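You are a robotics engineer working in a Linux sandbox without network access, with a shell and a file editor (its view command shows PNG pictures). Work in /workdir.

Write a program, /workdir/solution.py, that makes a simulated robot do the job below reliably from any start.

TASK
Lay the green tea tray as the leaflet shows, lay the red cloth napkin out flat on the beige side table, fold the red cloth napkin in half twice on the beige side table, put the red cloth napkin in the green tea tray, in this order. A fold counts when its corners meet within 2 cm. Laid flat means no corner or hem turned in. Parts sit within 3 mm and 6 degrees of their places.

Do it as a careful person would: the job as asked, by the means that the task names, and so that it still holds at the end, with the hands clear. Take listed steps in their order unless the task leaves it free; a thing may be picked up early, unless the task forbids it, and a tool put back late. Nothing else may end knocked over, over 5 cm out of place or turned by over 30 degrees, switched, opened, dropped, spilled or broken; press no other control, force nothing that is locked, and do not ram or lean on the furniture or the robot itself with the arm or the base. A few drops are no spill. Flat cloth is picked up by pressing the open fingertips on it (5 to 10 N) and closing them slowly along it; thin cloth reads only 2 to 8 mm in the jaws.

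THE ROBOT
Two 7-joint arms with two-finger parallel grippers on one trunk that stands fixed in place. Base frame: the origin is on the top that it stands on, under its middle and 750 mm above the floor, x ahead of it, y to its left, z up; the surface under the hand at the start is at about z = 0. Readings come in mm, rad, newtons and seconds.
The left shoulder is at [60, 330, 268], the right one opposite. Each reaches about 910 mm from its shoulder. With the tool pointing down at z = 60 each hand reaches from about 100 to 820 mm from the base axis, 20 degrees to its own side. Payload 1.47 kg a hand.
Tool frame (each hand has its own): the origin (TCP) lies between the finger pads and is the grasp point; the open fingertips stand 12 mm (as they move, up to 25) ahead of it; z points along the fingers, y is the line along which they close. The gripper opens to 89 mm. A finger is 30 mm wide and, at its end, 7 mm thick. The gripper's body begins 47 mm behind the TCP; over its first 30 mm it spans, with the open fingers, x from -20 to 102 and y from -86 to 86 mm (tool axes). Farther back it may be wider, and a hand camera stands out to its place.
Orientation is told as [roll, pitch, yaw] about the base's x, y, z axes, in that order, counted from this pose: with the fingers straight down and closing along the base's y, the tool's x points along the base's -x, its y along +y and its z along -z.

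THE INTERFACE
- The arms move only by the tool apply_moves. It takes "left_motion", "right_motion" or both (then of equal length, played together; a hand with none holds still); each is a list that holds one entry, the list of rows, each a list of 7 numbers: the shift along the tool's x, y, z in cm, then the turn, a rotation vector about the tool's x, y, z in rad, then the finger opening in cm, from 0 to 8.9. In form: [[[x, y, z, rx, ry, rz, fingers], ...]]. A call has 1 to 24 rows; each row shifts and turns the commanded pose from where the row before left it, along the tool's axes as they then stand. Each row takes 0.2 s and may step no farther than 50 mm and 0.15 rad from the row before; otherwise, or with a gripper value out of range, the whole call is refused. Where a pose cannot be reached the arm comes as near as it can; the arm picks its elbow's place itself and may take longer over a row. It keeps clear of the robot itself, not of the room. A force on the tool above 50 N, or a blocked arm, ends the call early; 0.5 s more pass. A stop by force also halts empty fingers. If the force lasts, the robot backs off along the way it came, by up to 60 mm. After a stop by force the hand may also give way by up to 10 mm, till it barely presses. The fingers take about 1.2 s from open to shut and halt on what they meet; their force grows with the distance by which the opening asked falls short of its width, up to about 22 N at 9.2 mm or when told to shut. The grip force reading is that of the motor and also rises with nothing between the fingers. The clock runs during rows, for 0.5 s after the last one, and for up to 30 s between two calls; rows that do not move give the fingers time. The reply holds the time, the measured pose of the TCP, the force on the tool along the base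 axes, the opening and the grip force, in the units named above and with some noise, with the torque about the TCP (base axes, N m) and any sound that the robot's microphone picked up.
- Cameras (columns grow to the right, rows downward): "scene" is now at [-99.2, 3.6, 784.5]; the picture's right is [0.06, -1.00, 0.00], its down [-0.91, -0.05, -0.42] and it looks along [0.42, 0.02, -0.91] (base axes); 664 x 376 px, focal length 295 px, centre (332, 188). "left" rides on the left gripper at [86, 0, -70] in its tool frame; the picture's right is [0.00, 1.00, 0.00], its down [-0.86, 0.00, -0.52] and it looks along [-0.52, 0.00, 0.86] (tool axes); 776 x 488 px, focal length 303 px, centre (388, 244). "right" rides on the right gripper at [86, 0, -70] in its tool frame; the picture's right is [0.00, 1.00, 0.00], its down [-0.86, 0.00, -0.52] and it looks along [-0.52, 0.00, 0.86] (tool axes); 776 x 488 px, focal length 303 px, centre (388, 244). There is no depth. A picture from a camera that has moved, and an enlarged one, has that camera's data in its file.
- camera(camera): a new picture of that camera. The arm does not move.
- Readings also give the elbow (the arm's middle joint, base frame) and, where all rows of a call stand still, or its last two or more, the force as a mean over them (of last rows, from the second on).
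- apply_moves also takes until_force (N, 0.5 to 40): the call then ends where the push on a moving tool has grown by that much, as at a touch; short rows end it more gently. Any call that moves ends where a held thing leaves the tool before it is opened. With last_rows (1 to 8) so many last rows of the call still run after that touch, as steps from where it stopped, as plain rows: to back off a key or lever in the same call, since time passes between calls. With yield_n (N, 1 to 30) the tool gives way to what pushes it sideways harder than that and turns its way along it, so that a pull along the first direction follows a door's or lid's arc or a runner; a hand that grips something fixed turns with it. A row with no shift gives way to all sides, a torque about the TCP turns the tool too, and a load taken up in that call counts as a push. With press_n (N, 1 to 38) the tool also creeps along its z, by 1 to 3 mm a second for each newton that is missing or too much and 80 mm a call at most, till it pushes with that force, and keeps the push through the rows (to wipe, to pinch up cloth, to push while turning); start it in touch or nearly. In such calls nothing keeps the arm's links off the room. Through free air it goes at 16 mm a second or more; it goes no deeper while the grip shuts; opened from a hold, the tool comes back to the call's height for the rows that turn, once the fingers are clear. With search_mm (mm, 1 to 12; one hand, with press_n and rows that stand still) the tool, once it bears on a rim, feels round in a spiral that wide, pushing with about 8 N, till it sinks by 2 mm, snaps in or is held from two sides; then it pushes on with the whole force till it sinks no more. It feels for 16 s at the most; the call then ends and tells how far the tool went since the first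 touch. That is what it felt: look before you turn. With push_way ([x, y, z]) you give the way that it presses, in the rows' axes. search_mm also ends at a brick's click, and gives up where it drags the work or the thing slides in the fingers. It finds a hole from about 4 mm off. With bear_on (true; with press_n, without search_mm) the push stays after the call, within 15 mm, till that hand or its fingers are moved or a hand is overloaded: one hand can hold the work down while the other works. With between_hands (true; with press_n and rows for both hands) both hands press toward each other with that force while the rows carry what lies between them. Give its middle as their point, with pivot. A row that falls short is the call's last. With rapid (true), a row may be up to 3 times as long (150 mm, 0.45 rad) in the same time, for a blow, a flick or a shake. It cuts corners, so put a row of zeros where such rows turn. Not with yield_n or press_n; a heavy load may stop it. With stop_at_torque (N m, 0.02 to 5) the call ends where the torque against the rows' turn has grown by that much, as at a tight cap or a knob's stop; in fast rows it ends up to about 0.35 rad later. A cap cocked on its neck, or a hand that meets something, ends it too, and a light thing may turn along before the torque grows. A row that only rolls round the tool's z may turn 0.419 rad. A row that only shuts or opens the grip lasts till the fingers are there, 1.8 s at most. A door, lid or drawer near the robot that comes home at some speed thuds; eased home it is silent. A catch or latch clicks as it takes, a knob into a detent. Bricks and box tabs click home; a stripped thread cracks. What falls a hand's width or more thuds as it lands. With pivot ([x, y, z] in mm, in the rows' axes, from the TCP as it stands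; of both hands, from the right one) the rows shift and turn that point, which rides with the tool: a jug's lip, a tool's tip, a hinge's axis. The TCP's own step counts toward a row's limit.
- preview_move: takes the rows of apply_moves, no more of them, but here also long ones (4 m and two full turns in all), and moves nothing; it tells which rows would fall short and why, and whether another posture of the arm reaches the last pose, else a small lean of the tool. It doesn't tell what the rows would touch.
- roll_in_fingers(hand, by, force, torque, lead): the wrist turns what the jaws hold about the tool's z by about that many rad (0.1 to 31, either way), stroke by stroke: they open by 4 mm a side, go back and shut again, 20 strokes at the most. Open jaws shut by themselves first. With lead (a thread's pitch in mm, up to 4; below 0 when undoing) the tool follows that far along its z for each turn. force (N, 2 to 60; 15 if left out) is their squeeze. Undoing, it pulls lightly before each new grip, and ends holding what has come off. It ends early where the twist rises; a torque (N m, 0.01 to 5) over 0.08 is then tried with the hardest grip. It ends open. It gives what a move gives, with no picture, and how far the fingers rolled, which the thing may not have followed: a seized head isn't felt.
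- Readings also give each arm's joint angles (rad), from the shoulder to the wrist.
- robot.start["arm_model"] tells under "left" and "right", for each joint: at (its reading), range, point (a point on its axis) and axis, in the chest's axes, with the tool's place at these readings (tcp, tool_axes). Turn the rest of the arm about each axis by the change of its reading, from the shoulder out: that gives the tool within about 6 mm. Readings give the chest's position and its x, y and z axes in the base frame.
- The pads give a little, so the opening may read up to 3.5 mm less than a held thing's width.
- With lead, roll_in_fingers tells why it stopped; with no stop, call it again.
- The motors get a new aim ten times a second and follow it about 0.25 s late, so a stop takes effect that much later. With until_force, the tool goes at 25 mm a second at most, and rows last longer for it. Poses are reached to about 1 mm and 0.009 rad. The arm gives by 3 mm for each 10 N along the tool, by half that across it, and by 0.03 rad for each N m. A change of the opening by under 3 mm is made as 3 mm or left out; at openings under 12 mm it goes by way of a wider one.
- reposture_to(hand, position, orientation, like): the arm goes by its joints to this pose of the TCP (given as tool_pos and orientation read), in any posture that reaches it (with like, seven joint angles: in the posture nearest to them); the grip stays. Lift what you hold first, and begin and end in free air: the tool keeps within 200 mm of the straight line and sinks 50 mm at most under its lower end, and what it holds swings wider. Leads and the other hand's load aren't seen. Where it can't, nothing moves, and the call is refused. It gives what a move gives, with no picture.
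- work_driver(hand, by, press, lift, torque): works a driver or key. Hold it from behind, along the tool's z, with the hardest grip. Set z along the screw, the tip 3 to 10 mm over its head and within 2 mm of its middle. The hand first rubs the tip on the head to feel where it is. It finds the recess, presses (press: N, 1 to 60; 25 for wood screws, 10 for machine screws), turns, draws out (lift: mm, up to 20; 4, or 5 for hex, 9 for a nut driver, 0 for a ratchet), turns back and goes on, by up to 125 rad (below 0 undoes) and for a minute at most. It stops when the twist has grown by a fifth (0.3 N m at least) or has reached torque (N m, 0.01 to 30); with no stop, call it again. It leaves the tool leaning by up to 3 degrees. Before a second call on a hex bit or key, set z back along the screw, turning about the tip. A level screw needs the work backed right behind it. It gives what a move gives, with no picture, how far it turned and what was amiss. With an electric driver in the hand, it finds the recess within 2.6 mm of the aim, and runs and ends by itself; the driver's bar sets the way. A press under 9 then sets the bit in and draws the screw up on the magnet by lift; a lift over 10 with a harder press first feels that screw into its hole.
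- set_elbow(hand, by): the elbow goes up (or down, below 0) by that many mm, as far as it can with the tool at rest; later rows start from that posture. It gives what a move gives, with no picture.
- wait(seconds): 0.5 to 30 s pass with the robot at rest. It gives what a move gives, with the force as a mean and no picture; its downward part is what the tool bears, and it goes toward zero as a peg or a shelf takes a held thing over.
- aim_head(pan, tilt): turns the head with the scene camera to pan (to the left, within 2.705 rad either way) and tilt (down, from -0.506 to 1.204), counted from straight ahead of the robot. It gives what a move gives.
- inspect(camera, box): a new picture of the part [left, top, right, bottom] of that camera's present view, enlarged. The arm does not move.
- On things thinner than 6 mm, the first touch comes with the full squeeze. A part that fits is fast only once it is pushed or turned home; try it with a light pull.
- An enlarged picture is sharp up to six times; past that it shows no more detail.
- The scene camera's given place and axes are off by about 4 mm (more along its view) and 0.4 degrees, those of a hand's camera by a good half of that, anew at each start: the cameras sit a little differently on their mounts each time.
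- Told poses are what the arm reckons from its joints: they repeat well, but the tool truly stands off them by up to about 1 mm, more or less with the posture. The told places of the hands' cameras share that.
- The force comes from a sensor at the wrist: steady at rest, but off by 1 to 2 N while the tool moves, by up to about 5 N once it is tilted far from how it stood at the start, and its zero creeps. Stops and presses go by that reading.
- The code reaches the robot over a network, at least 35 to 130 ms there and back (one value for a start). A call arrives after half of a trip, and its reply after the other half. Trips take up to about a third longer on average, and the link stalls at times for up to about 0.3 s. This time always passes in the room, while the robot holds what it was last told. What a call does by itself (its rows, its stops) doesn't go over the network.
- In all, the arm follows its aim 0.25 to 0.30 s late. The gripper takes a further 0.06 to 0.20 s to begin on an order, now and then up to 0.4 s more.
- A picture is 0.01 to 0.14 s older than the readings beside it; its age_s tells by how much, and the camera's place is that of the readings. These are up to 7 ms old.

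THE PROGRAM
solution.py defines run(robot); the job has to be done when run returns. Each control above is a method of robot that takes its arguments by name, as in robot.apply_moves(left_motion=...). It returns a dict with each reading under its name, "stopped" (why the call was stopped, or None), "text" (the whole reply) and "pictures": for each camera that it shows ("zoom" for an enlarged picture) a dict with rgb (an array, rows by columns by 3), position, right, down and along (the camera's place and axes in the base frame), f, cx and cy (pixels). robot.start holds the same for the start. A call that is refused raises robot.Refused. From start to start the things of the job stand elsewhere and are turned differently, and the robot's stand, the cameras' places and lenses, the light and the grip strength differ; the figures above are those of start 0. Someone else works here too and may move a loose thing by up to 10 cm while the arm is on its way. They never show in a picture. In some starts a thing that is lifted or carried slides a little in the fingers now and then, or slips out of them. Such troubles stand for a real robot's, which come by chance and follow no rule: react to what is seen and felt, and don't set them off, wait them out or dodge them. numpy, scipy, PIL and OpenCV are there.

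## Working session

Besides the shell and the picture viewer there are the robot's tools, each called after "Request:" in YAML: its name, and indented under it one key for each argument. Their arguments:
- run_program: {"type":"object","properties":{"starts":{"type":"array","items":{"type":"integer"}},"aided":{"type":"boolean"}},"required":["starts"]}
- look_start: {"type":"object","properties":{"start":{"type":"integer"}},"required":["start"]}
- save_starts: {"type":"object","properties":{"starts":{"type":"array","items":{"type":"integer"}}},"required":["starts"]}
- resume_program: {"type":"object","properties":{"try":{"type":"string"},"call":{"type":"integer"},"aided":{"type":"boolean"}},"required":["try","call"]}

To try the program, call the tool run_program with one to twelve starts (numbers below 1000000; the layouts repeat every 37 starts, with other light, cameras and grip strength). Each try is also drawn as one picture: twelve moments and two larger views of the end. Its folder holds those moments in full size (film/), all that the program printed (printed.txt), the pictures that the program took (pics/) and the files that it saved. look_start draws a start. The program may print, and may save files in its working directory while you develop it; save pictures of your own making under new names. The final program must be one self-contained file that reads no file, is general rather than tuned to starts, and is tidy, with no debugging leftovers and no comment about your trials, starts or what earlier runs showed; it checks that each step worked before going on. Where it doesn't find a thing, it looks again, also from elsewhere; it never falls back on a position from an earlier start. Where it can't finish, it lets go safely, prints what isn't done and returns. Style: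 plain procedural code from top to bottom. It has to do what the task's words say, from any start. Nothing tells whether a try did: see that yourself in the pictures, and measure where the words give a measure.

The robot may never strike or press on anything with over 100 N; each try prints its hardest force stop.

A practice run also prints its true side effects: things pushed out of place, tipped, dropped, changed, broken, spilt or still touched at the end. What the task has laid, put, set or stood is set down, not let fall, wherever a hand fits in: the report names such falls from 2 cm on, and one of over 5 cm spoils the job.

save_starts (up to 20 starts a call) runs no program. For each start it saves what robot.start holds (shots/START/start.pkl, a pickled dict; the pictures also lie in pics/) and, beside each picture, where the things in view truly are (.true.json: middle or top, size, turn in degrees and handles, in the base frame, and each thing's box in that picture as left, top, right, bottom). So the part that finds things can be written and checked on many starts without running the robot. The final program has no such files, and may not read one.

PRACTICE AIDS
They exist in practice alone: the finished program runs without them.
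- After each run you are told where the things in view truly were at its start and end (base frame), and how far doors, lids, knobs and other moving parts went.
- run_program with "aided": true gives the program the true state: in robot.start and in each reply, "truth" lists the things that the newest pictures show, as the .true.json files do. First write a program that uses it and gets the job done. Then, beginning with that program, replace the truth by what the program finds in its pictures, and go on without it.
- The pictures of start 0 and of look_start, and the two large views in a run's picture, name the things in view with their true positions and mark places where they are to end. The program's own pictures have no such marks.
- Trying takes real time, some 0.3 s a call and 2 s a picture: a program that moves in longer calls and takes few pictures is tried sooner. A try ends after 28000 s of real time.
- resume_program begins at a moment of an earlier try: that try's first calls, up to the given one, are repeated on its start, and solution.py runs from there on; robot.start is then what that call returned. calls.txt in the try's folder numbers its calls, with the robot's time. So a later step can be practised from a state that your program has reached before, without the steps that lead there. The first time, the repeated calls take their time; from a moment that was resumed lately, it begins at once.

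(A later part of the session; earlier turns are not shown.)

```bash
cd /workdir; cat src/base.py src/arm.py
```

```text
import time

import cv2
import numpy as np
from scipy import ndimage
from scipy.optimize import least_squares
from scipy.spatial.transform import Rotation

HANDS = ("left", "right")
SHOULDER = {"left": np.array([60.0, 330.0]), "right": np.array([60.0, -330.0])}
DOWN = np.diag([-1.0, 1.0, -1.0])
OPEN = 89.0
PARTS = {
    "pot": {"rims": ((27.0, 48.0), (25.0, 48.0)), "height": 48.0, "width": 54.0, "tips": 20.0, "sink": 0.0, "seat": 0.0},
    "lid": {"rims": ((28.0, 9.0),), "height": 30.0, "width": 16.0, "tips": 16.0, "sink": 7.0, "on": "pot", "seat": 41.0},
    "holder": {"rims": ((30.0, 15.0), (22.5, 15.0)), "height": 15.0, "width": 60.0, "tips": 8.5, "sink": 0.0, "seat": 0.0},
    "beaker": {"rims": ((27.8, 76.0), (25.5, 76.0)), "height": 76.0, "width": 55.0, "tips": 50.0, "sink": 11.0, "on": "holder", "seat": 5.0},
}
RING = ((36.55, 0.0), (34.25, 0.0))
RING_PITCH = 78.9
SPOKE = np.linspace(-6.0, 6.0, 97)
RING_AHEAD = 107.5
TRAY = (157.5, 125.0)
TRAY_FLOOR = 4.0
FOREARM = (78.0, 48.0)
SETTING = (("pot", 1), ("lid", 1), ("holder", 0), ("holder", 2), ("beaker", 0), ("beaker", 2))
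HOVER = 140.0
REACH = 670.0
now = {"wood": {}, "mount": {}, "parts": [], "laid": [], "cloth": []}


def rot(v):
    return Rotation.from_rotvec(v).as_matrix()


def rotvec(m):
    return Rotation.from_matrix(m).as_rotvec()


def wrap(a):
    return (a + np.pi) % (2 * np.pi) - np.pi


def unit(v):
    v = np.asarray(v, float)
    return v / (np.linalg.norm(v) + 1e-12)


def heading(a):
    return np.array([np.cos(a), np.sin(a)])


def at(xy, z):
    return np.array([xy[0], xy[1], z], float)


def pairs(items):
    return zip(items[:-1], items[1:])


def call(name, **args):
    reply = getattr(now["robot"], name)(**args)
    now["reply"] = {**now["reply"], **reply}
    return reply


def position(hand):
    return np.array(now["reply"][hand + "_tool_pos"], float)


def attitude(hand):
    return Rotation.from_euler("xyz", now["reply"][hand + "_orientation"]).as_matrix() @ DOWN


def width(hand):
    return now["reply"][hand + "_gripper_width"]


def force(hand):
    return np.array(now["reply"][hand + "_wrist_force"], float)


def azimuth(hand, p):
    d = np.asarray(p)[:2] - SHOULDER[hand]
    return np.arctan2(d[1], d[0])


def tool(yaw, lean=(0.0, 0.0)):
    """Tool axes for a hand that points down, turned by yaw, then leant by a level rotation vector."""
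    return rot([lean[0], lean[1], 0.0]) @ rot([0.0, 0.0, yaw]) @ DOWN


def yaw_and_lean(hand):
    r = attitude(hand)
    axis = np.cross([0.0, 0.0, -1.0], r[:, 2])
    lean = unit(axis) * np.arccos(np.clip(-r[2, 2], -1, 1))
    level = rot(-lean) @ r
    return np.arctan2(-level[1, 0], -level[0, 0]), lean[:2]


def twist(hand, p, yaw):
    """How far the wrist is from its stop: both 0 and 2 pi are out of range."""
    return (azimuth(hand, p) - yaw) % (2 * np.pi)


def joints(hand):
    return np.array(now["reply"][hand + "_joint angles"], float)


def skeleton(hand, angles):
    """For given joint angles: a point on each joint's axis, the axes, and the tool's place and axes."""
    model = now["arm"][hand]
    turned, shift, points, axes = np.eye(3), np.zeros(3), [], []
    for point, axis, change in zip(model["point"], model["axis"], np.asarray(angles) - model["at"]):
        points.append(turned @ point + shift)
        axes.append(turned @ axis)
        turn = rot(unit(axes[-1]) * change)
        turned, shift = turn @ turned, turn @ (shift - points[-1]) + points[-1]
    return np.array(points) + now["chest"], np.array(axes), turned @ model["tcp"] + shift + now["chest"], turned @ model["tool_axes"]


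def plan(hand, stops):
    """Unwrapped states [x, y, z, yaw, lean x, lean y, opening], from the present one through the stops."""
    p = position(hand)
    yaw, lean = yaw_and_lean(hand)
    wrist = now["reply"][hand + "_joint angles"][6]
    w = np.pi + (wrist if hand == "right" else -wrist)
    yaw = azimuth(hand, p) - w + wrap(yaw - azimuth(hand, p) + w)
    states = [np.array([*p, yaw, *lean, now["grip"][hand]])]
    for stop in stops:
        s = states[-1].copy()
        s[:3] = stop.get("p", s[:3])
        if "yaw" in stop:
            s[3] = azimuth(hand, s) - twist(hand, s, stop["yaw"])
        s[3] += stop.get("turn", 0.0)
        s[4:6] = stop.get("lean", s[4:6])
        s[6] = stop.get("grip", s[6])
        states.append(s)
    return states


def rows_for(hand, states):
    rows = []
    for a, b in pairs(states):
        ra, rb = tool(a[3], a[4:6]), tool(b[3], b[4:6])
        rows.append([*(ra.T @ (b[:3] - a[:3]) / 10), *rotvec(ra.T @ rb), b[6] / 10])
    return [[float(v) for v in row] for row in rows]


def move(paths, step=45.0, **options):
    """Move one hand or both through lists of stops (dicts of p, yaw, lean, grip, step, rows)."""
    plans = {h: plan(h, stops) for h, stops in paths.items()}
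    tracks = {h: [plans[h][0]] for h in plans}
    for k in range(max(len(s) for s in paths.values())):
        count = 1
        for h, stops in paths.items():
            if k < len(stops):
                d = plans[h][k + 1] - plans[h][k]
                turn = np.hypot(d[3], np.linalg.norm(d[4:6]))
                count = max(count, np.linalg.norm(d[:3]) / stops[k].get("step", step), turn / 0.14, stops[k].get("rows", 1))
        count = int(np.ceil(count - 1e-6))
        for h in plans:
            a, b = plans[h][min(k, len(paths[h]))], plans[h][min(k + 1, len(paths[h]))]
            tracks[h] += [a + (b - a) * (i + 1) / count for i in range(count)]
    rows = {h: rows_for(h, tracks[h]) for h in plans}
    total = len(next(iter(rows.values())))
    for i in range(0, total, 24):
        reply = call("apply_moves", **{h + "_motion": [rows[h][i:i + 24]] for h in rows}, **options)
        for h in rows:
            now["grip"][h] = float(tracks[h][min(i + 24, total)][6])
        if reply["stopped"]:
            break
    return reply


def go(hand, step=45.0, options=None, **stop):
    return move({hand: [stop]}, step, **(options or {}))


def picture(camera):
    return as_mounted(camera, call("camera", camera=camera)["pictures"][camera])


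def as_mounted(camera, pic):
    return remounted({**pic, "camera": camera}, now["mount"].get(camera, np.zeros(6)))


def project(pic, points):
    d = np.asarray(points, float) - pic["position"]
    depth = np.maximum(d @ pic["along"], 1e-3)
    return np.stack([pic["cx"] + pic["f"] * (d @ pic["right"]) / depth, pic["cy"] + pic["f"] * (d @ pic["down"]) / depth], -1)


def rays(pic, pixels):
    pixels = np.asarray(pixels, float)
    u, v = (pixels[..., :1] - pic["cx"]) / pic["f"], (pixels[..., 1:] - pic["cy"]) / pic["f"]
    return u * pic["right"] + v * pic["down"] + pic["along"]


def on_plane(pic, pixels, z=0.0):
    d = rays(pic, pixels)
    return pic["position"] + d * ((z - pic["position"][2]) / d[..., 2:])


def zoom(camera, pic, points, margin=8):
    uv = project(pic, points)
    h, w = pic["rgb"].shape[:2]
    lo, hi = np.maximum(uv.min(0) - margin, 0), np.minimum(uv.max(0) + margin, [w, h])
    return as_mounted(camera, call("inspect", camera=camera, box=[int(v) for v in (*lo, *hi)])["pictures"]["zoom"])


def begin(robot):
    now.update(robot=robot, reply=robot.start, arm=robot.start["arm_model"], chest=np.array(robot.start["chest position"], float))
    now["grip"] = {h: OPEN if width(h) > 85 else (0.0 if robot.start[h + "_grip_force"] > 5 else width(h)) for h in HANDS}


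# ---------------------------------------------------------------- the arms in the room

def tips_ahead(gap):
    """How far the fingertips stand ahead of the TCP at an opening."""
    return 25.7 - 55.0 * (1 - np.sqrt(1 - ((gap / 2 - 8) / 55.0) ** 2))


def reach(hand, p):
    return np.linalg.norm(np.asarray(p)[:2] - SHOULDER[hand])


def reach_at(z):
    """How far from its shoulder a hand that points down reaches at a height."""
    return 76.0 + np.sqrt(649.0 ** 2 - (z - 21.0) ** 2)


def turnable(hand, p, yaw, margin=0.3):
    return margin < twist(hand, p, yaw) < 2 * np.pi - margin


def wrist_travel(hand, p, yaw):
    return abs(twist(hand, p, yaw) - twist(hand, position(hand), yaw_and_lean(hand)[0]))


def easy_yaw(hand, p, wish=None):
    """A yaw at p that the wrist can take: near a wish if there is one, and with little turning."""
    yaws = [y for y in np.arange(-np.pi, np.pi, 0.05) if turnable(hand, p, y, 0.5)]
    return min(yaws, key=lambda y: (0 if wish is None else abs(wrap(y - wish))) + 0.1 * wrist_travel(hand, p, y))


def follow(hand, angles, p, axes, swing=0.0):
    """The least change of the joints toward a nearby pose, with a swing of the elbow that leaves the tool alone."""
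    points, pivots, tcp, tool_axes = skeleton(hand, angles)
    jacobian = np.vstack([np.cross(pivots, tcp - points).T / 300, pivots.T])
    idle = np.linalg.svd(jacobian)[2][-1]
    sideways = np.cross(pivots[:3], points[3] - points[:3]).T @ idle[:3] @ np.cross([0, 0, 1], tcp - points[0])
    error = np.r_[(p - tcp) / 300, rotvec(axes @ tool_axes.T)]
    return angles + np.linalg.pinv(jacobian, 0.02) @ error + swing * np.sign(sideways) * idle


def ease(hand, angles):
    """How well an arm stands: its forearm off the side wall, its elbow upright and its joints off their stops."""
    points, pivots, tcp, _ = skeleton(hand, angles)
    wall = now["table"][1][1] - (points[3][1] + FOREARM[0] * pivots[3][1] + FOREARM[1])
    aside = (points[3] - points[0])[:2] @ heading(azimuth(hand, tcp) + np.pi / 2)
    return min(wall, 25.0) - 0.05 * abs(aside) - 4 * abs(angles[2]) - 100 * max(abs(angles[6]) - 2.95, 0)


def mind_elbow(hand, stops, enough=20.0, sway=None):
    """Before a move: swing the elbow to where the whole way through the stops is easiest. Returns whether it did."""
    track = []
    for a, b in pairs(plan(hand, stops)):
        track += list(np.linspace(a, b, int(max(np.linalg.norm(b[:3] - a[:3]) / 50, abs(b[3] - a[3]) / 0.3)) + 2)[1:])

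    def merit(angles):
        values = []
        for s in track:
            angles = follow(hand, angles, s[:3], tool(s[3], s[4:6]))
            values.append(ease(hand, angles))
        return min(values)

    start = joints(hand)
    _, _, p, axes = skeleton(hand, start)
    sway = sway or 4 + 0.15 * max(p[2] - 80, 0)
    choices = [(merit(start) + 4, None)]
    for swing in (-0.2, 0.2) if choices[0][0] < enough + 4 else ():
        angles = start
        for k in range(1, 9):
            angles = follow(hand, follow(hand, angles, p, axes, swing), p, axes)
            if np.linalg.norm(skeleton(hand, (start + angles) / 2)[2] - p) > sway or ease(hand, angles) < min(ease(hand, start), 5):
                break
            choices.append((merit(angles) - 0.2 * k, angles))
    angles = max(choices, key=lambda c: c[0])[1]
    note("elbow", hand, choices[0][0] - 4, max(c[0] for c in choices), position(hand), start, angles) if angles is not None or choices[0][0] < 12 else 0
    if angles is not None:
        call("reposture_to", hand=hand, position=position(hand).tolist(), orientation=now["reply"][hand + "_orientation"], like=angles.tolist())
    return angles is not None


def glide(paths, step=35.0):
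    """Move one hand or both stop by stop, setting an elbow anew where the next stretch asks for it."""
    for k in range(len(next(iter(paths.values())))):
        for hand, stops in paths.items():
            for _ in range(3):
                if not mind_elbow(hand, stops[k:k + 2], enough=10.0, sway=5.0):
                    break
        if move({hand: stops[k:k + 1] for hand, stops in paths.items()}, step)["stopped"]:
            return False
    return True


def straighten(hand):
    """Bring an elbow that leans far to one side back over the arm."""
    angles = joints(hand)
    if abs(angles[2]) > 1.3 and abs(angles[1]) > 0.5:
        side = 1 if hand == "right" else -1
        spot = np.array([460.0, -260.0 * side, 440.0])
        wrist = 2.3 * np.sign(angles[6])
        yaw = wrap(azimuth(hand, spot) - np.pi - side * wrist)
        rise(hand, spot[2])
        like = [side * azimuth(hand, spot), -0.2, 0.0, 1.7, 0.0, 1.6, wrist]
        call("reposture_to", hand=hand, position=spot.tolist(), orientation=[0.0, 0.0, float(yaw)], like=[float(v) for v in like])


def obstacles(but=None):
    """Everything that a hand might meet, as rows of x, y, radius and height."""
    lo, hi = now["table"]
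    rows = [(*p["foot"][:2], 31.0, p["foot"][2] + PARTS[p["kind"]]["height"]) for p in now["parts"] + now["laid"] if p is not but]
    rows += [(*xy, 8.0, 60.0) for xy in now["cloth"]]
    rows += [(hi[0] + 15, y, 15.0, 2000.0) for y in np.arange(lo[1], hi[1], 15)]
    rows += [(x, hi[1] + 15, 15.0, 2000.0) for x in np.arange(-100, hi[0], 15)]
    rows += [(*SHOULDER[h], 70.0, 330.0) for h in HANDS]
    if "row" in now:
        x, y = now["row"][:2]
        rows += [(x + 70 + 0.36 * z, y + d, 5.0, z + 25) for z in range(0, 260, 25) for d in range(-280, 290, 15)]
        rows += [(x - RING_AHEAD + a * TRAY[0], y + b * TRAY[1], 6.0, 20.0) for t in np.linspace(-1, 1, 25) for a, b in ((t, 1), (t, -1), (1, t), (-1, t))]
    return np.array(rows)


def room(p, yaw, gap, things):
    """The least level distance between a hand that points down and the things that reach up to it."""
    local = (things[:, :2] - p[:2]) @ tool(yaw)[:2, :2]
    boxes = ((-15, 15, gap / 2 + 9, -25), (-18, 18, gap / 2 + 28, 5), (-25, 104, 88, 42), (-42, 104, 88, 75), (-78, 104, 88, 100))
    least = 100.0
    for back, front, half, rise in boxes:
        tall = things[:, 3] > p[2] + rise
        dx = np.maximum(back - local[tall, 0], local[tall, 0] - front)
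        dy = abs(local[tall, 1]) - half
        distance = np.hypot(np.maximum(dx, 0), np.maximum(dy, 0)) + np.minimum(np.maximum(dx, dy), 0)
        least = np.min(distance - things[tall, 2], initial=least)
    return least


def roomy_yaw(hand, p, gap, things):
    yaws = [y for y in np.arange(-np.pi, np.pi, 0.1) if turnable(hand, p, y, 0.4)]
    return max(yaws, key=lambda y: min(room(p, y, gap, things), 25.0) - 2.5 * wrist_travel(hand, p, y))


def route(hand, p, yaw, **stop):
    """Stops on the way to a pose; near the walls and the leaflet the hand draws back and does its turning in the open."""
    here, things = position(hand), obstacles()
    things = things[things[:, 3] > min(here[2], p[2]) + 42]
    direct = [dict(stop, p=p, yaw=yaw)]
    a, b = plan(hand, direct)
    rooms = [room(s[:3], s[3], OPEN, things) for s in np.linspace(a, b, 16)]
    if min(rooms) > min(rooms[0] - 3, rooms[-1] - 3, 20):
        return direct
    hi = now["table"][1]
    x_most = min(hi[0] - 190, now["row"][0] - 80 if "row" in now else hi[0])
    opens = [np.clip(q, [290, -2000, 0], [x_most if q[1] < hi[1] - 480 else hi[0] - 190, hi[1] - 160, 2000]) for q in (here, p)]
    opens[0][0] = opens[1][0] = min(opens[0][0], opens[1][0])
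    return [{"p": opens[0]}, dict(stop, p=opens[1], turn=b[3] - a[3]), {"p": p}]


def travel(hand, p, yaw, then=(), **stop):
    """Go through free air to a pose, with the elbow set for the way there and for the stops that are to follow."""
    stop.setdefault("lean", (0.0, 0.0))
    for _ in range(2):
        mind_elbow(hand, route(hand, p, yaw, **stop) + list(then))
        before = width(hand)
        move({hand: route(hand, p, yaw, **stop)})
        if np.linalg.norm(position(hand) - p) < 6 or ("grip" not in stop and width(hand) < before - 3):
            return
    raise RuntimeError(f"the {hand} arm is held up on its way")


def rise(hand, z):
    if position(hand)[2] < z - 3:
        go(hand, p=at(position(hand), z))


def park(hand):
    """Take a hand out of the other's way and out of the head camera's sight of the table's middle."""
    spot = np.array([400.0, min(now["table"][1][1] - 190, 520.0), 320.0]) if hand == "left" else np.array([330.0, -470.0, 320.0])
    if np.linalg.norm(position(hand) - spot) > 10:
        rise(hand, HOVER)
        travel(hand, spot, easy_yaw(hand, spot))


def take_turn(hand):
    """Park the other hand, so that this one has the table to itself."""
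    park("left" if hand == "right" else "right")
```

```bash
cd /workdir; cat src/cloth.py src/dev.py lib.py exp.py
```

```text
# ---------------------------------------------------------------- the napkin

PINCH_GAP = 36.0
PINCH_Z = 27.0


def pinch(hand, xy, floor=0.0, gap=PINCH_GAP, press=7.0):
    """From above a point of the cloth: press the open fingertips on it and close them along it."""
    z = floor + tips_ahead(gap) + 1.5
    move({hand: [{"p": at(xy, position(hand)[2]), "grip": gap}, {"p": at(xy, z + 14), "step": 25}]})
    go(hand, p=at(xy, z - 8), step=3, options={"until_force": 4.0})
    go(hand, rows=2, options={"press_n": press})
    go(hand, grip=0.0, rows=3, options={"press_n": press})
    return width(hand)


def overview(centre):
    """A picture by the left hand's camera from high above a point."""
    take_turn("left")
    rise("left", HOVER)
    spot = np.array([np.clip(centre[0], 390, 480), min(centre[1] + 25, now["table"][1][1] - 190), 320.0])
    travel("left", spot, -np.pi / 2, lean=(0.35, 0.0), grip=OPEN)
    return picture("left")


def release(hands, gap=40.0):
    move({h: [{"grip": gap, "rows": 2}] for h in hands})
    move({h: [{"p": position(h) + [0, 0, 25], "step": 10}, {"p": at(position(h), HOVER)}] for h in hands})


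def stretch(most):
    """Draw the hands apart until the cloth between them is taut; returns how far apart they then are."""
    left, right = position("left"), position("right")
    way, span = unit(left - right), np.linalg.norm(left - right)
    more = way * (most - span) / 2
    move({"left": [{"p": left + more}], "right": [{"p": right - more}]}, 5.0, until_force=2.5)
    return np.linalg.norm(position("left") - position("right"))

def truth(name):
    return [t for t in now["reply"].get("truth", []) if name in t["name"]]


def box3(c, r, z0, z1):
    return [[c[0] + a, c[1] + b, z] for a in (-r, r) for b in (-r, r) for z in (z0, z1)]


def say(tag, hand):
    r = now["reply"]
    print(tag, "t", r["clock"], hand[0], r[hand + "_tool_pos"], r[hand + "_orientation"], "F", r[hand + "_wrist_force"], "w", width(hand), r[hand + "_grip_force"], r["stopped"] or "")


def nap(tag=""):
    t = truth("napkin")
    if not t:
        print(tag, "napkin not seen"); return None
    t = t[0]
    print(tag, "nap", np.array(t["own_corners"]).astype(int).tolist(), "top", t["top_z"], "open", t["lies_open"], {k: v for k, v in t.items() if k not in ("name", "centre", "corners", "top_z", "own_corners", "lies_open", "box")})
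    return np.array(t["own_corners"])


def keep(name, pic, **more):
    import pickle
    pickle.dump(dict(pic=pic, truth=now["reply"].get("truth"), reply={k: v for k, v in now["reply"].items() if k != "pictures"}, **more), open(name + ".pkl", "wb"))
    return pic


def note(*a):
    np.set_printoptions(precision=2, suppress=True, linewidth=200)
    with open("log.txt", "a") as f:
        print(round(now["reply"]["clock"]), *[round(float(x), 2) if isinstance(x, (float, np.floating)) else x for x in a], file=f)


def check(kind, foot, extra):
    t = [t for t in now["reply"].get("truth", []) if t["name"].endswith(kind)]
    if t:
        t = min(t, key=lambda t: np.linalg.norm(np.array(t["centre"][:2]) - foot[:2]))
        note("  true", kind, foot, "err", foot[:2] - t["centre"][:2], t["foot_top_z"], "tilt", t["tilt"], extra)


def check_held(hand, kind, offset):
    keep(f"held_{kind}_{round(now['reply']['clock'])}", picture(hand), offset=offset)
    check(kind, position(hand) + attitude(hand) @ offset, "held")


_call = call


def call(name, **args):
    r = _call(name, **args)
    if r.get("stopped") and "as much as was asked" not in r["stopped"]:
        note("STOP", name, r["stopped"])
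    odd = [l for l in r["text"].split("\n") if not l.startswith(("clock", "left_", "right_", "chest", "head pan", "left joints", "right joints")) and not any(w in l for w in ("hardest press", "stops so far", "as much as was asked", "stopped in row"))]
    if odd and name not in ("camera", "inspect") and odd != now.get("odd"):
        note("TEXT", name, odd)
        now["odd"] = odd
    if "left_elbow" in r:
        import json
        with open("joints.txt", "a") as f:
            print(json.dumps([name, r["clock"]] + [r[h + k] for h in HANDS for k in ("_tool_pos", "_orientation", "_joint angles", "_elbow", "_wrist_force", "_gripper_width")]), file=f)
    return r


ARM = {'left': {'at': [0.4222, -0.42883, -0.11886, 2.28394, -0.05358, 1.28578, -2.81679], 'range': [[-3.05433, 3.05433], [-2.02458, 2.05949], [-3.05433, 3.05433], [-0.05236, 3.15905], [-3.05433, 3.05433], [-1.65806, 3.10669], [-3.05433, 3.05433]], 'point': [[60.0, 330.0, 0.0], [60.0, 330.0, 0.0], [-51.1, 379.9, 266.5], [-5.4, 366.2, 288.2], [327.6, 256.9, 265.6], [327.6, 256.9, 265.6], [399.4, 232.5, 168.5]], 'axis': [[0.0, 0.0, -1.0], [0.4098, 0.9122, 0.0], [0.3793, -0.1704, -0.9094], [0.3086, 0.9499, -0.0493], [-0.9079, 0.3096, 0.2827], [0.3233, 0.9463, 0.0021], [0.0008, -0.0025, 1.0]], 'slides': [False, False, False, False, False, False, False], 'tcp': [399.3, 232.9, 18.7], 'tool_axes': [[-1.0, 0.0044, 0.0008], [0.0044, 1.0, 0.0025], [-0.0008, 0.0025, -1.0]]}, 'right': {'at': [0.89658, -0.35483, -0.25552, 2.15094, -0.08849, 1.33745, -2.46423], 'range': [[-3.05433, 3.05433], [-2.02458, 2.05949], [-3.05433, 3.05433], [-0.05236, 3.15905], [-3.05433, 3.05433], [-1.65806, 3.10669], [-3.05433, 3.05433]], 'point': [[60.0, -330.0, 0.0], [60.0, -330.0, 0.0], [-3.6, -409.5, 274.8], [36.5, -380.6, 292.4], [314.5, -166.0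, 287.8], [314.5, -166.0, 287.8], [373.5, -118.4, 190.6]], 'axis': [[0.0, 0.0, 1.0], [-0.7812, 0.6243, 0.0], [-0.2169, -0.2714, 0.9377], [-0.6078, 0.7892, 0.0878], [0.7578, 0.6095, -0.2328], [-0.6264, 0.7795, 0.0019], [-0.0024, 0.0005, -1.0]], 'slides': [False, False, False, False, False, False, False], 'tcp': [373.1, -118.3, 40.8], 'tool_axes': [[-1.0, 0.0005, 0.0024], [0.0005, 1.0, 0.0005], [-0.0024, 0.0005, -1.0]]}}


def resume(robot, tray):
    now.update(robot=robot, reply=robot.start, arm=ARM, chest=np.array([0.0, 0.0, 268.0]))
    if "left_tool_pos" not in robot.start:
        call("wait", seconds=0.5)
    now["grip"] = {h: OPEN if width(h) > 85 else (0.0 if now["reply"][h + "_grip_force"] > 5 else width(h)) for h in HANDS}
    now["table"] = np.array([tray[0] - 415.0, tray[1] - 260]), np.array([tray[0] + 362.0, tray[1] + 915])
    now["row"] = np.array([tray[0] + 107.5, tray[1], 0.0])
    now["laid"] = [{"kind": k, "ring": r, "foot": seat(k, r), "off": np.zeros(2)} for k, r in SETTING]


def top_view(name, centre, half=300):
    pic = keep(name, zoom("scene", picture("scene"), box3(centre, half, 0, 20)))
    return nap(name)


def look(name, c=(400, 66)):
    keep(name, overview(c))
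    return nap(name)


def peek(name):
    keep(name, picture("scene"))
    return nap(name)


def corners():
    picture("scene")
    return np.array(truth("napkin")[0]["own_corners"])


def pinch2(points, yaws, gaps, floor=0.0, press=7.0):
    hands = list(points)
    for h in hands:
        rise(h, 80)
        travel(h, at(points[h], max(80, min(position(h)[2], 120))), yaws[h], then=[{"p": at(points[h], 27)}], grip=gaps[h])
    for k in range(3):
        move({h: [{"p": at(points[h], floor + tips_ahead(gaps[h]) + 12), "step": 25}] for h in hands})
        for h in hands:
            go(h, p=at(points[h], floor + tips_ahead(gaps[h]) - 6), step=3, options={"until_force": 3.0})
        move({h: [{"rows": 3}] for h in hands}, press_n=press)
        move({h: [{"grip": 12.0, "rows": 8}] for h in hands}, press_n=press)
        move({h: [{"grip": 0.0, "rows": 1}] for h in hands}, press_n=press)
        move({h: [{"p": at(points[h], floor + 42), "step": 8}] for h in hands})
        print("pinched", {h: (width(h), now["reply"][h + "_grip_force"], position(h).tolist()) for h in hands}, now["reply"]["clock"])
        hands = [h for h in hands if width(h) < 1.4]
        if not hands:
            return True
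        gaps = {h: gaps[h] + 6 for h in hands}
        move({h: [{"grip": gaps[h]}] for h in hands})


def spot(c, i, j, u, v):
    k = [n for n in ((i + 1) % 4, (i - 1) % 4) if n != j][0]
    a = unit((c[j] - c[i])[:2])
    b = np.array([-a[1], a[0]])
    b = b * np.sign(b @ (c[k] - c[i])[:2])
    return c[i][:2] + u * a + v * b


def spread(name, s, path=((-150, 320), (-90, 255), (0, 150), (90, 75), (150, 55), (150, 30)), cx=410, cy=60):
    points = {h: position(h)[:2] for h in HANDS}
    d = points["left"] - points["right"]
    turn = wrap(np.pi / 2 - np.arctan2(d[1], d[0]))
    half = np.linalg.norm(d) / 2
    x0 = cx - s * 150
    glide({h: [{"p": at(points[h], 90)}] for h in HANDS})
    for h in HANDS:
        keep(name + "_own_" + h, picture(h))
    glide({h: [{"p": at(points[h], 180)}, {"p": [(x0 + points[h][0]) / 2, cy + k * half, 300], "turn": turn}, {"p": [x0, cy + k * half, 365]}] for h, k in zip(HANDS, (1, -1))})
    L = stretch(400)
    print("taut", L, position("left"), position("right"), width("left"), width("right"))
    peek(name + "_taut")
    half = L / 2 - 4
    glide({h: [{"p": [cx + s * x, cy + k * half, z]} for x, z in path] for h, k in zip(HANDS, (1, -1))}, 25)
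    print(position("left"), position("right"))
    peek(name + "_laid")


def arc(starts, ends, turns, leans, height=115.0, low=34.0, n=6):
    paths = {}
    for h in starts:
        stops = []
        for k in range(1, n + 1):
            t = k / n
            s = (1 - np.cos(np.pi * t)) / 2
            stops.append({"p": at(starts[h] + (ends[h] - starts[h]) * s, low + height * np.sin(np.pi * t)), "turn": turns[h] / n, "lean": np.array(leans[h]) * t})
        paths[h] = stops
    return glide(paths, 25)


def inward(c, i):
    return np.arctan2(*(unit(c[(i + 1) % 4] - c[i]) + unit(c[i - 1] - c[i]))[1::-1])


def own(name, h, box=(238, 130, 538, 370)):
    keep(name, call("inspect", camera=h, box=list(box))["pictures"]["zoom"])


def plough(tag, h, p, yaw, gap, thick=0.0, press=5.0):
    """thick > 0: the finger on the tool's -y side stands on cloth that thick"""
    axis = tool(yaw)[:2, 0]
    lean = lambda g: axis * thick / (max(g, 14) + 7)
    rise(h, 80)
    travel(h, at(p, 80), yaw, then=[{"p": at(p, 27)}], grip=gap, lean=lean(gap))
    go(h, p=at(p, tips_ahead(gap) + 12), step=25)
    go(h, p=at(p, tips_ahead(gap) - 6), step=3, options={"until_force": 3.0})
    go(h, rows=3, options={"press_n": press})
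    print(tag, "torque", now["reply"][h + "_torque"])
    own(tag + "0", h)
    for k, g in enumerate((0.66 * gap, 0.33 * gap)):
        go(h, grip=g, lean=lean(g), rows=4, options={"press_n": press})
        say(tag, h)
        print(tag, "torque", now["reply"][h + "_torque"])
        own(tag + str(k + 1), h)
    go(h, grip=0.0, rows=1, options={"press_n": press})
    go(h, p=at(p, 70), step=12, lean=(0, 0))
    say(tag, h)
    own(tag + "3", h)
    keep(tag + "4", zoom("scene", picture("scene"), box3(p, 60, 0, 60)))
    nap(tag)


def side(name, h, p, yaw, lean=0.6):
    """a low view of a point"""
    back = tool(yaw)[:2, 0]
    travel(h, at(np.asarray(p) + 130 * back, 90), yaw, lean=lean * np.array([-back[1], back[0]]), grip=OPEN)
    pic = picture(h)
    keep(name, zoom(h, pic, box3(p, 45, 0, 40)))
    nap(name)


def fold1(name, s, path, lean=0.0, bias=0.0, gap=36.0):
    a, b = np.array([462.0, 229.0]), np.array([428.0, -76.0])
    u = unit(a - b)
    yaw = np.arctan2(u[1], u[0])
    shift = -s * bias * heading(yaw - np.pi / 2)
    pts = {"left": a - 12 * u + shift, "right": b + 12 * u + shift}
    pinch2(pts, {"left": yaw - np.pi, "right": yaw}, {"left": gap, "right": gap})
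    half = np.linalg.norm(pts["left"] - pts["right"]) / 2
    x0 = 470 - s * 90
    glide({h: [{"p": at(pts[h], 120)}, {"p": [x0, 60 + k * half, 205], "turn": np.pi / 2 - yaw}] for h, k in zip(HANDS, (1, -1))}, 25)
    L = stretch(330)
    peek(name + "_hang")
    half = L / 2 - 3
    glide({h: [{"p": [x0 + s * x, 60 + k * half, z], "lean": (0, s * lean * t)} for x, z, t in path] for h, k in zip(HANDS, (1, -1))}, 25)
    peek(name + "_laid")
    move({h: [{"grip": 22.0, "rows": 2}] for h in HANDS})
    move({h: [{"p": position(h) + [s * 25, 0, 25], "step": 12}, {"p": position(h) + [s * 25, 0, 100], "lean": (0, 0)}] for h in HANDS})
    return look(name)


def fold2(name, p, yaw, s, path, lean=0.0, gap=40.0):
    park("left")
    pinch2({"right": p}, {"right": yaw}, {"right": gap})
    x0 = 440 - s * 90
    glide({"right": [{"p": at(p, 120)}, {"p": at(p, 205)}, {"p": [x0, 20, 205], "yaw": np.pi / 2}]}, 25)
    keep(name + "_hang", zoom("scene", picture("scene"), box3((x0, 20), 120, 20, 220)))
    nap("hang")
    glide({"right": [{"p": [x0 + s * x, 20, z], "lean": (0, s * lean * t)} for x, z, t in path]}, 25)
    peek(name + "_laid")
    go("right", grip=22.0, rows=2)
    move({"right": [{"p": position("right") + [s * 25, 0, 25], "step": 12}, {"p": position("right") + [s * 25, 0, 100], "lean": (0, 0)}]})
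    return look(name)


def middle(c, bias=0.0):
    a, b = (c[1] + c[2])[:2] / 2, (c[0] + c[3])[:2] / 2
    u = unit(a - b)
    n = np.array([u[1], -u[0]])
    n = n * np.sign(n @ (np.array(truth("napkin")[0]["centre"][:2]) - a))
    return (a + b) / 2 + 70 * n + bias * u, np.arctan2(n[1], n[0])



def outline(pic, z=3.0):
    grid = mesh((120, -250), (720, 700), 1.5, z)
    values, seen = sample(pic, grid, tints(pic))
    mask = cv2.morphologyEx((seen & (values[..., 1] > 0.35)).astype(np.uint8), cv2.MORPH_CLOSE, disc(4))
    return grid[ndimage.binary_fill_holes(blobs(mask)[0])][:, :2]


def shot(name, c, r=150):
    keep(name, zoom("scene", picture("scene"), box3(c, r, 0, 120)))
    nap(name)


def pair_stops(centre, phi, half, n, path):
    return {h: [{"p": at(centre + x * n + k * half * heading(phi), z)} for x, z in path] for h, k in zip(HANDS, (1, -1))}


def leave(hands, n):
    move({h: [{"grip": 22.0, "rows": 2}] for h in hands})
    move({h: [{"p": position(h) + at(25 * n, 25), "step": 12}, {"p": position(h) + at(25 * n, 100)}] for h in hands})


PATH1 = ((5, 178), (45, 138), (105, 78), (150, 52), (175, 50))


def pinch3(points, yaws, gaps, leans, press=7.0):
    mid = sum(points.values()) / 2
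    for h in HANDS:
        rise(h, 80)
        travel(h, at(points[h] + 70 * unit(points[h] - mid), 120), yaws[h], then=[{"p": at(points[h], 27)}], grip=gaps[h], lean=leans[h])
    move({h: [{"p": at(points[h], 70)}] for h in HANDS}, 10, until_force=6.0)
    hands = list(HANDS)
    for k in range(3):
        move({h: [{"p": at(points[h], tips_ahead(gaps[h]) + 12), "step": 25}] for h in hands})
        for h in hands:
            go(h, p=at(points[h], tips_ahead(gaps[h]) - 6), step=3, options={"until_force": 3.0})
        move({h: [{"rows": 3}] for h in hands}, press_n=press)
        move({h: [{"grip": 12.0, "rows": 8}] for h in hands}, press_n=press)
        move({h: [{"grip": 0.0, "rows": 1}] for h in hands}, press_n=press)
        move({h: [{"p": at(points[h], 42), "step": 8}] for h in hands})
        print("pinched", {h: (width(h), now["reply"][h + "_grip_force"], position(h).tolist()) for h in hands}, now["reply"]["clock"])
        hands = [h for h in hands if width(h) < 1.4]
        if not hands:
            return True
        gaps = {h: gaps[h] + 6 for h in hands}
        move({h: [{"grip": gaps[h]}] for h in hands})

def run(robot):
    resume(robot, (372, -434))
    a, b = np.array([421.0, 148.0]), np.array([439.0, -3.0])
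    u = unit(a - b)
    phi = np.arctan2(u[1], u[0])
    n = heading(phi - np.pi / 2)
    park("left")
    h = "right"
    for tag, corner, out in (("f", np.array([597.0, 28.0]), unit(n - u)), ("g", np.array([287.0, -23.0]), unit(-n - u))):
        p = corner - 14 * out
        yaw = np.arctan2(-out[1], -out[0])
        yaw += 0 if turnable(h, p, yaw) else np.pi
        gap = 68.0
        rise(h, 80)
        travel(h, at(p, 80), yaw, grip=gap)
        go(h, p=at(p, tips_ahead(gap) + 10), step=25)
        go(h, p=at(p, tips_ahead(gap) - 6), step=3, options={"until_force": 3.0})
        go(h, rows=3, options={"press_n": 7})
        for k, g in enumerate((gap, 48, 32, 18, 0.0)):
            if k:
                go(h, grip=float(g), rows=3, options={"press_n": 7})
            own(f"{tag}{k}", h, (278, 230, 498, 370))
            say(tag, h)
        go(h, p=position(h) + [0, 0, 25], step=8)
        own(f"{tag}5", h, (278, 230, 498, 370))
        nap(tag)
        go(h, p=position(h) - [0, 0, 21], step=8)
        go(h, grip=50.0, rows=4)
        go(h, p=at(p, 80), step=15)
        picture(h); nap(tag)
```

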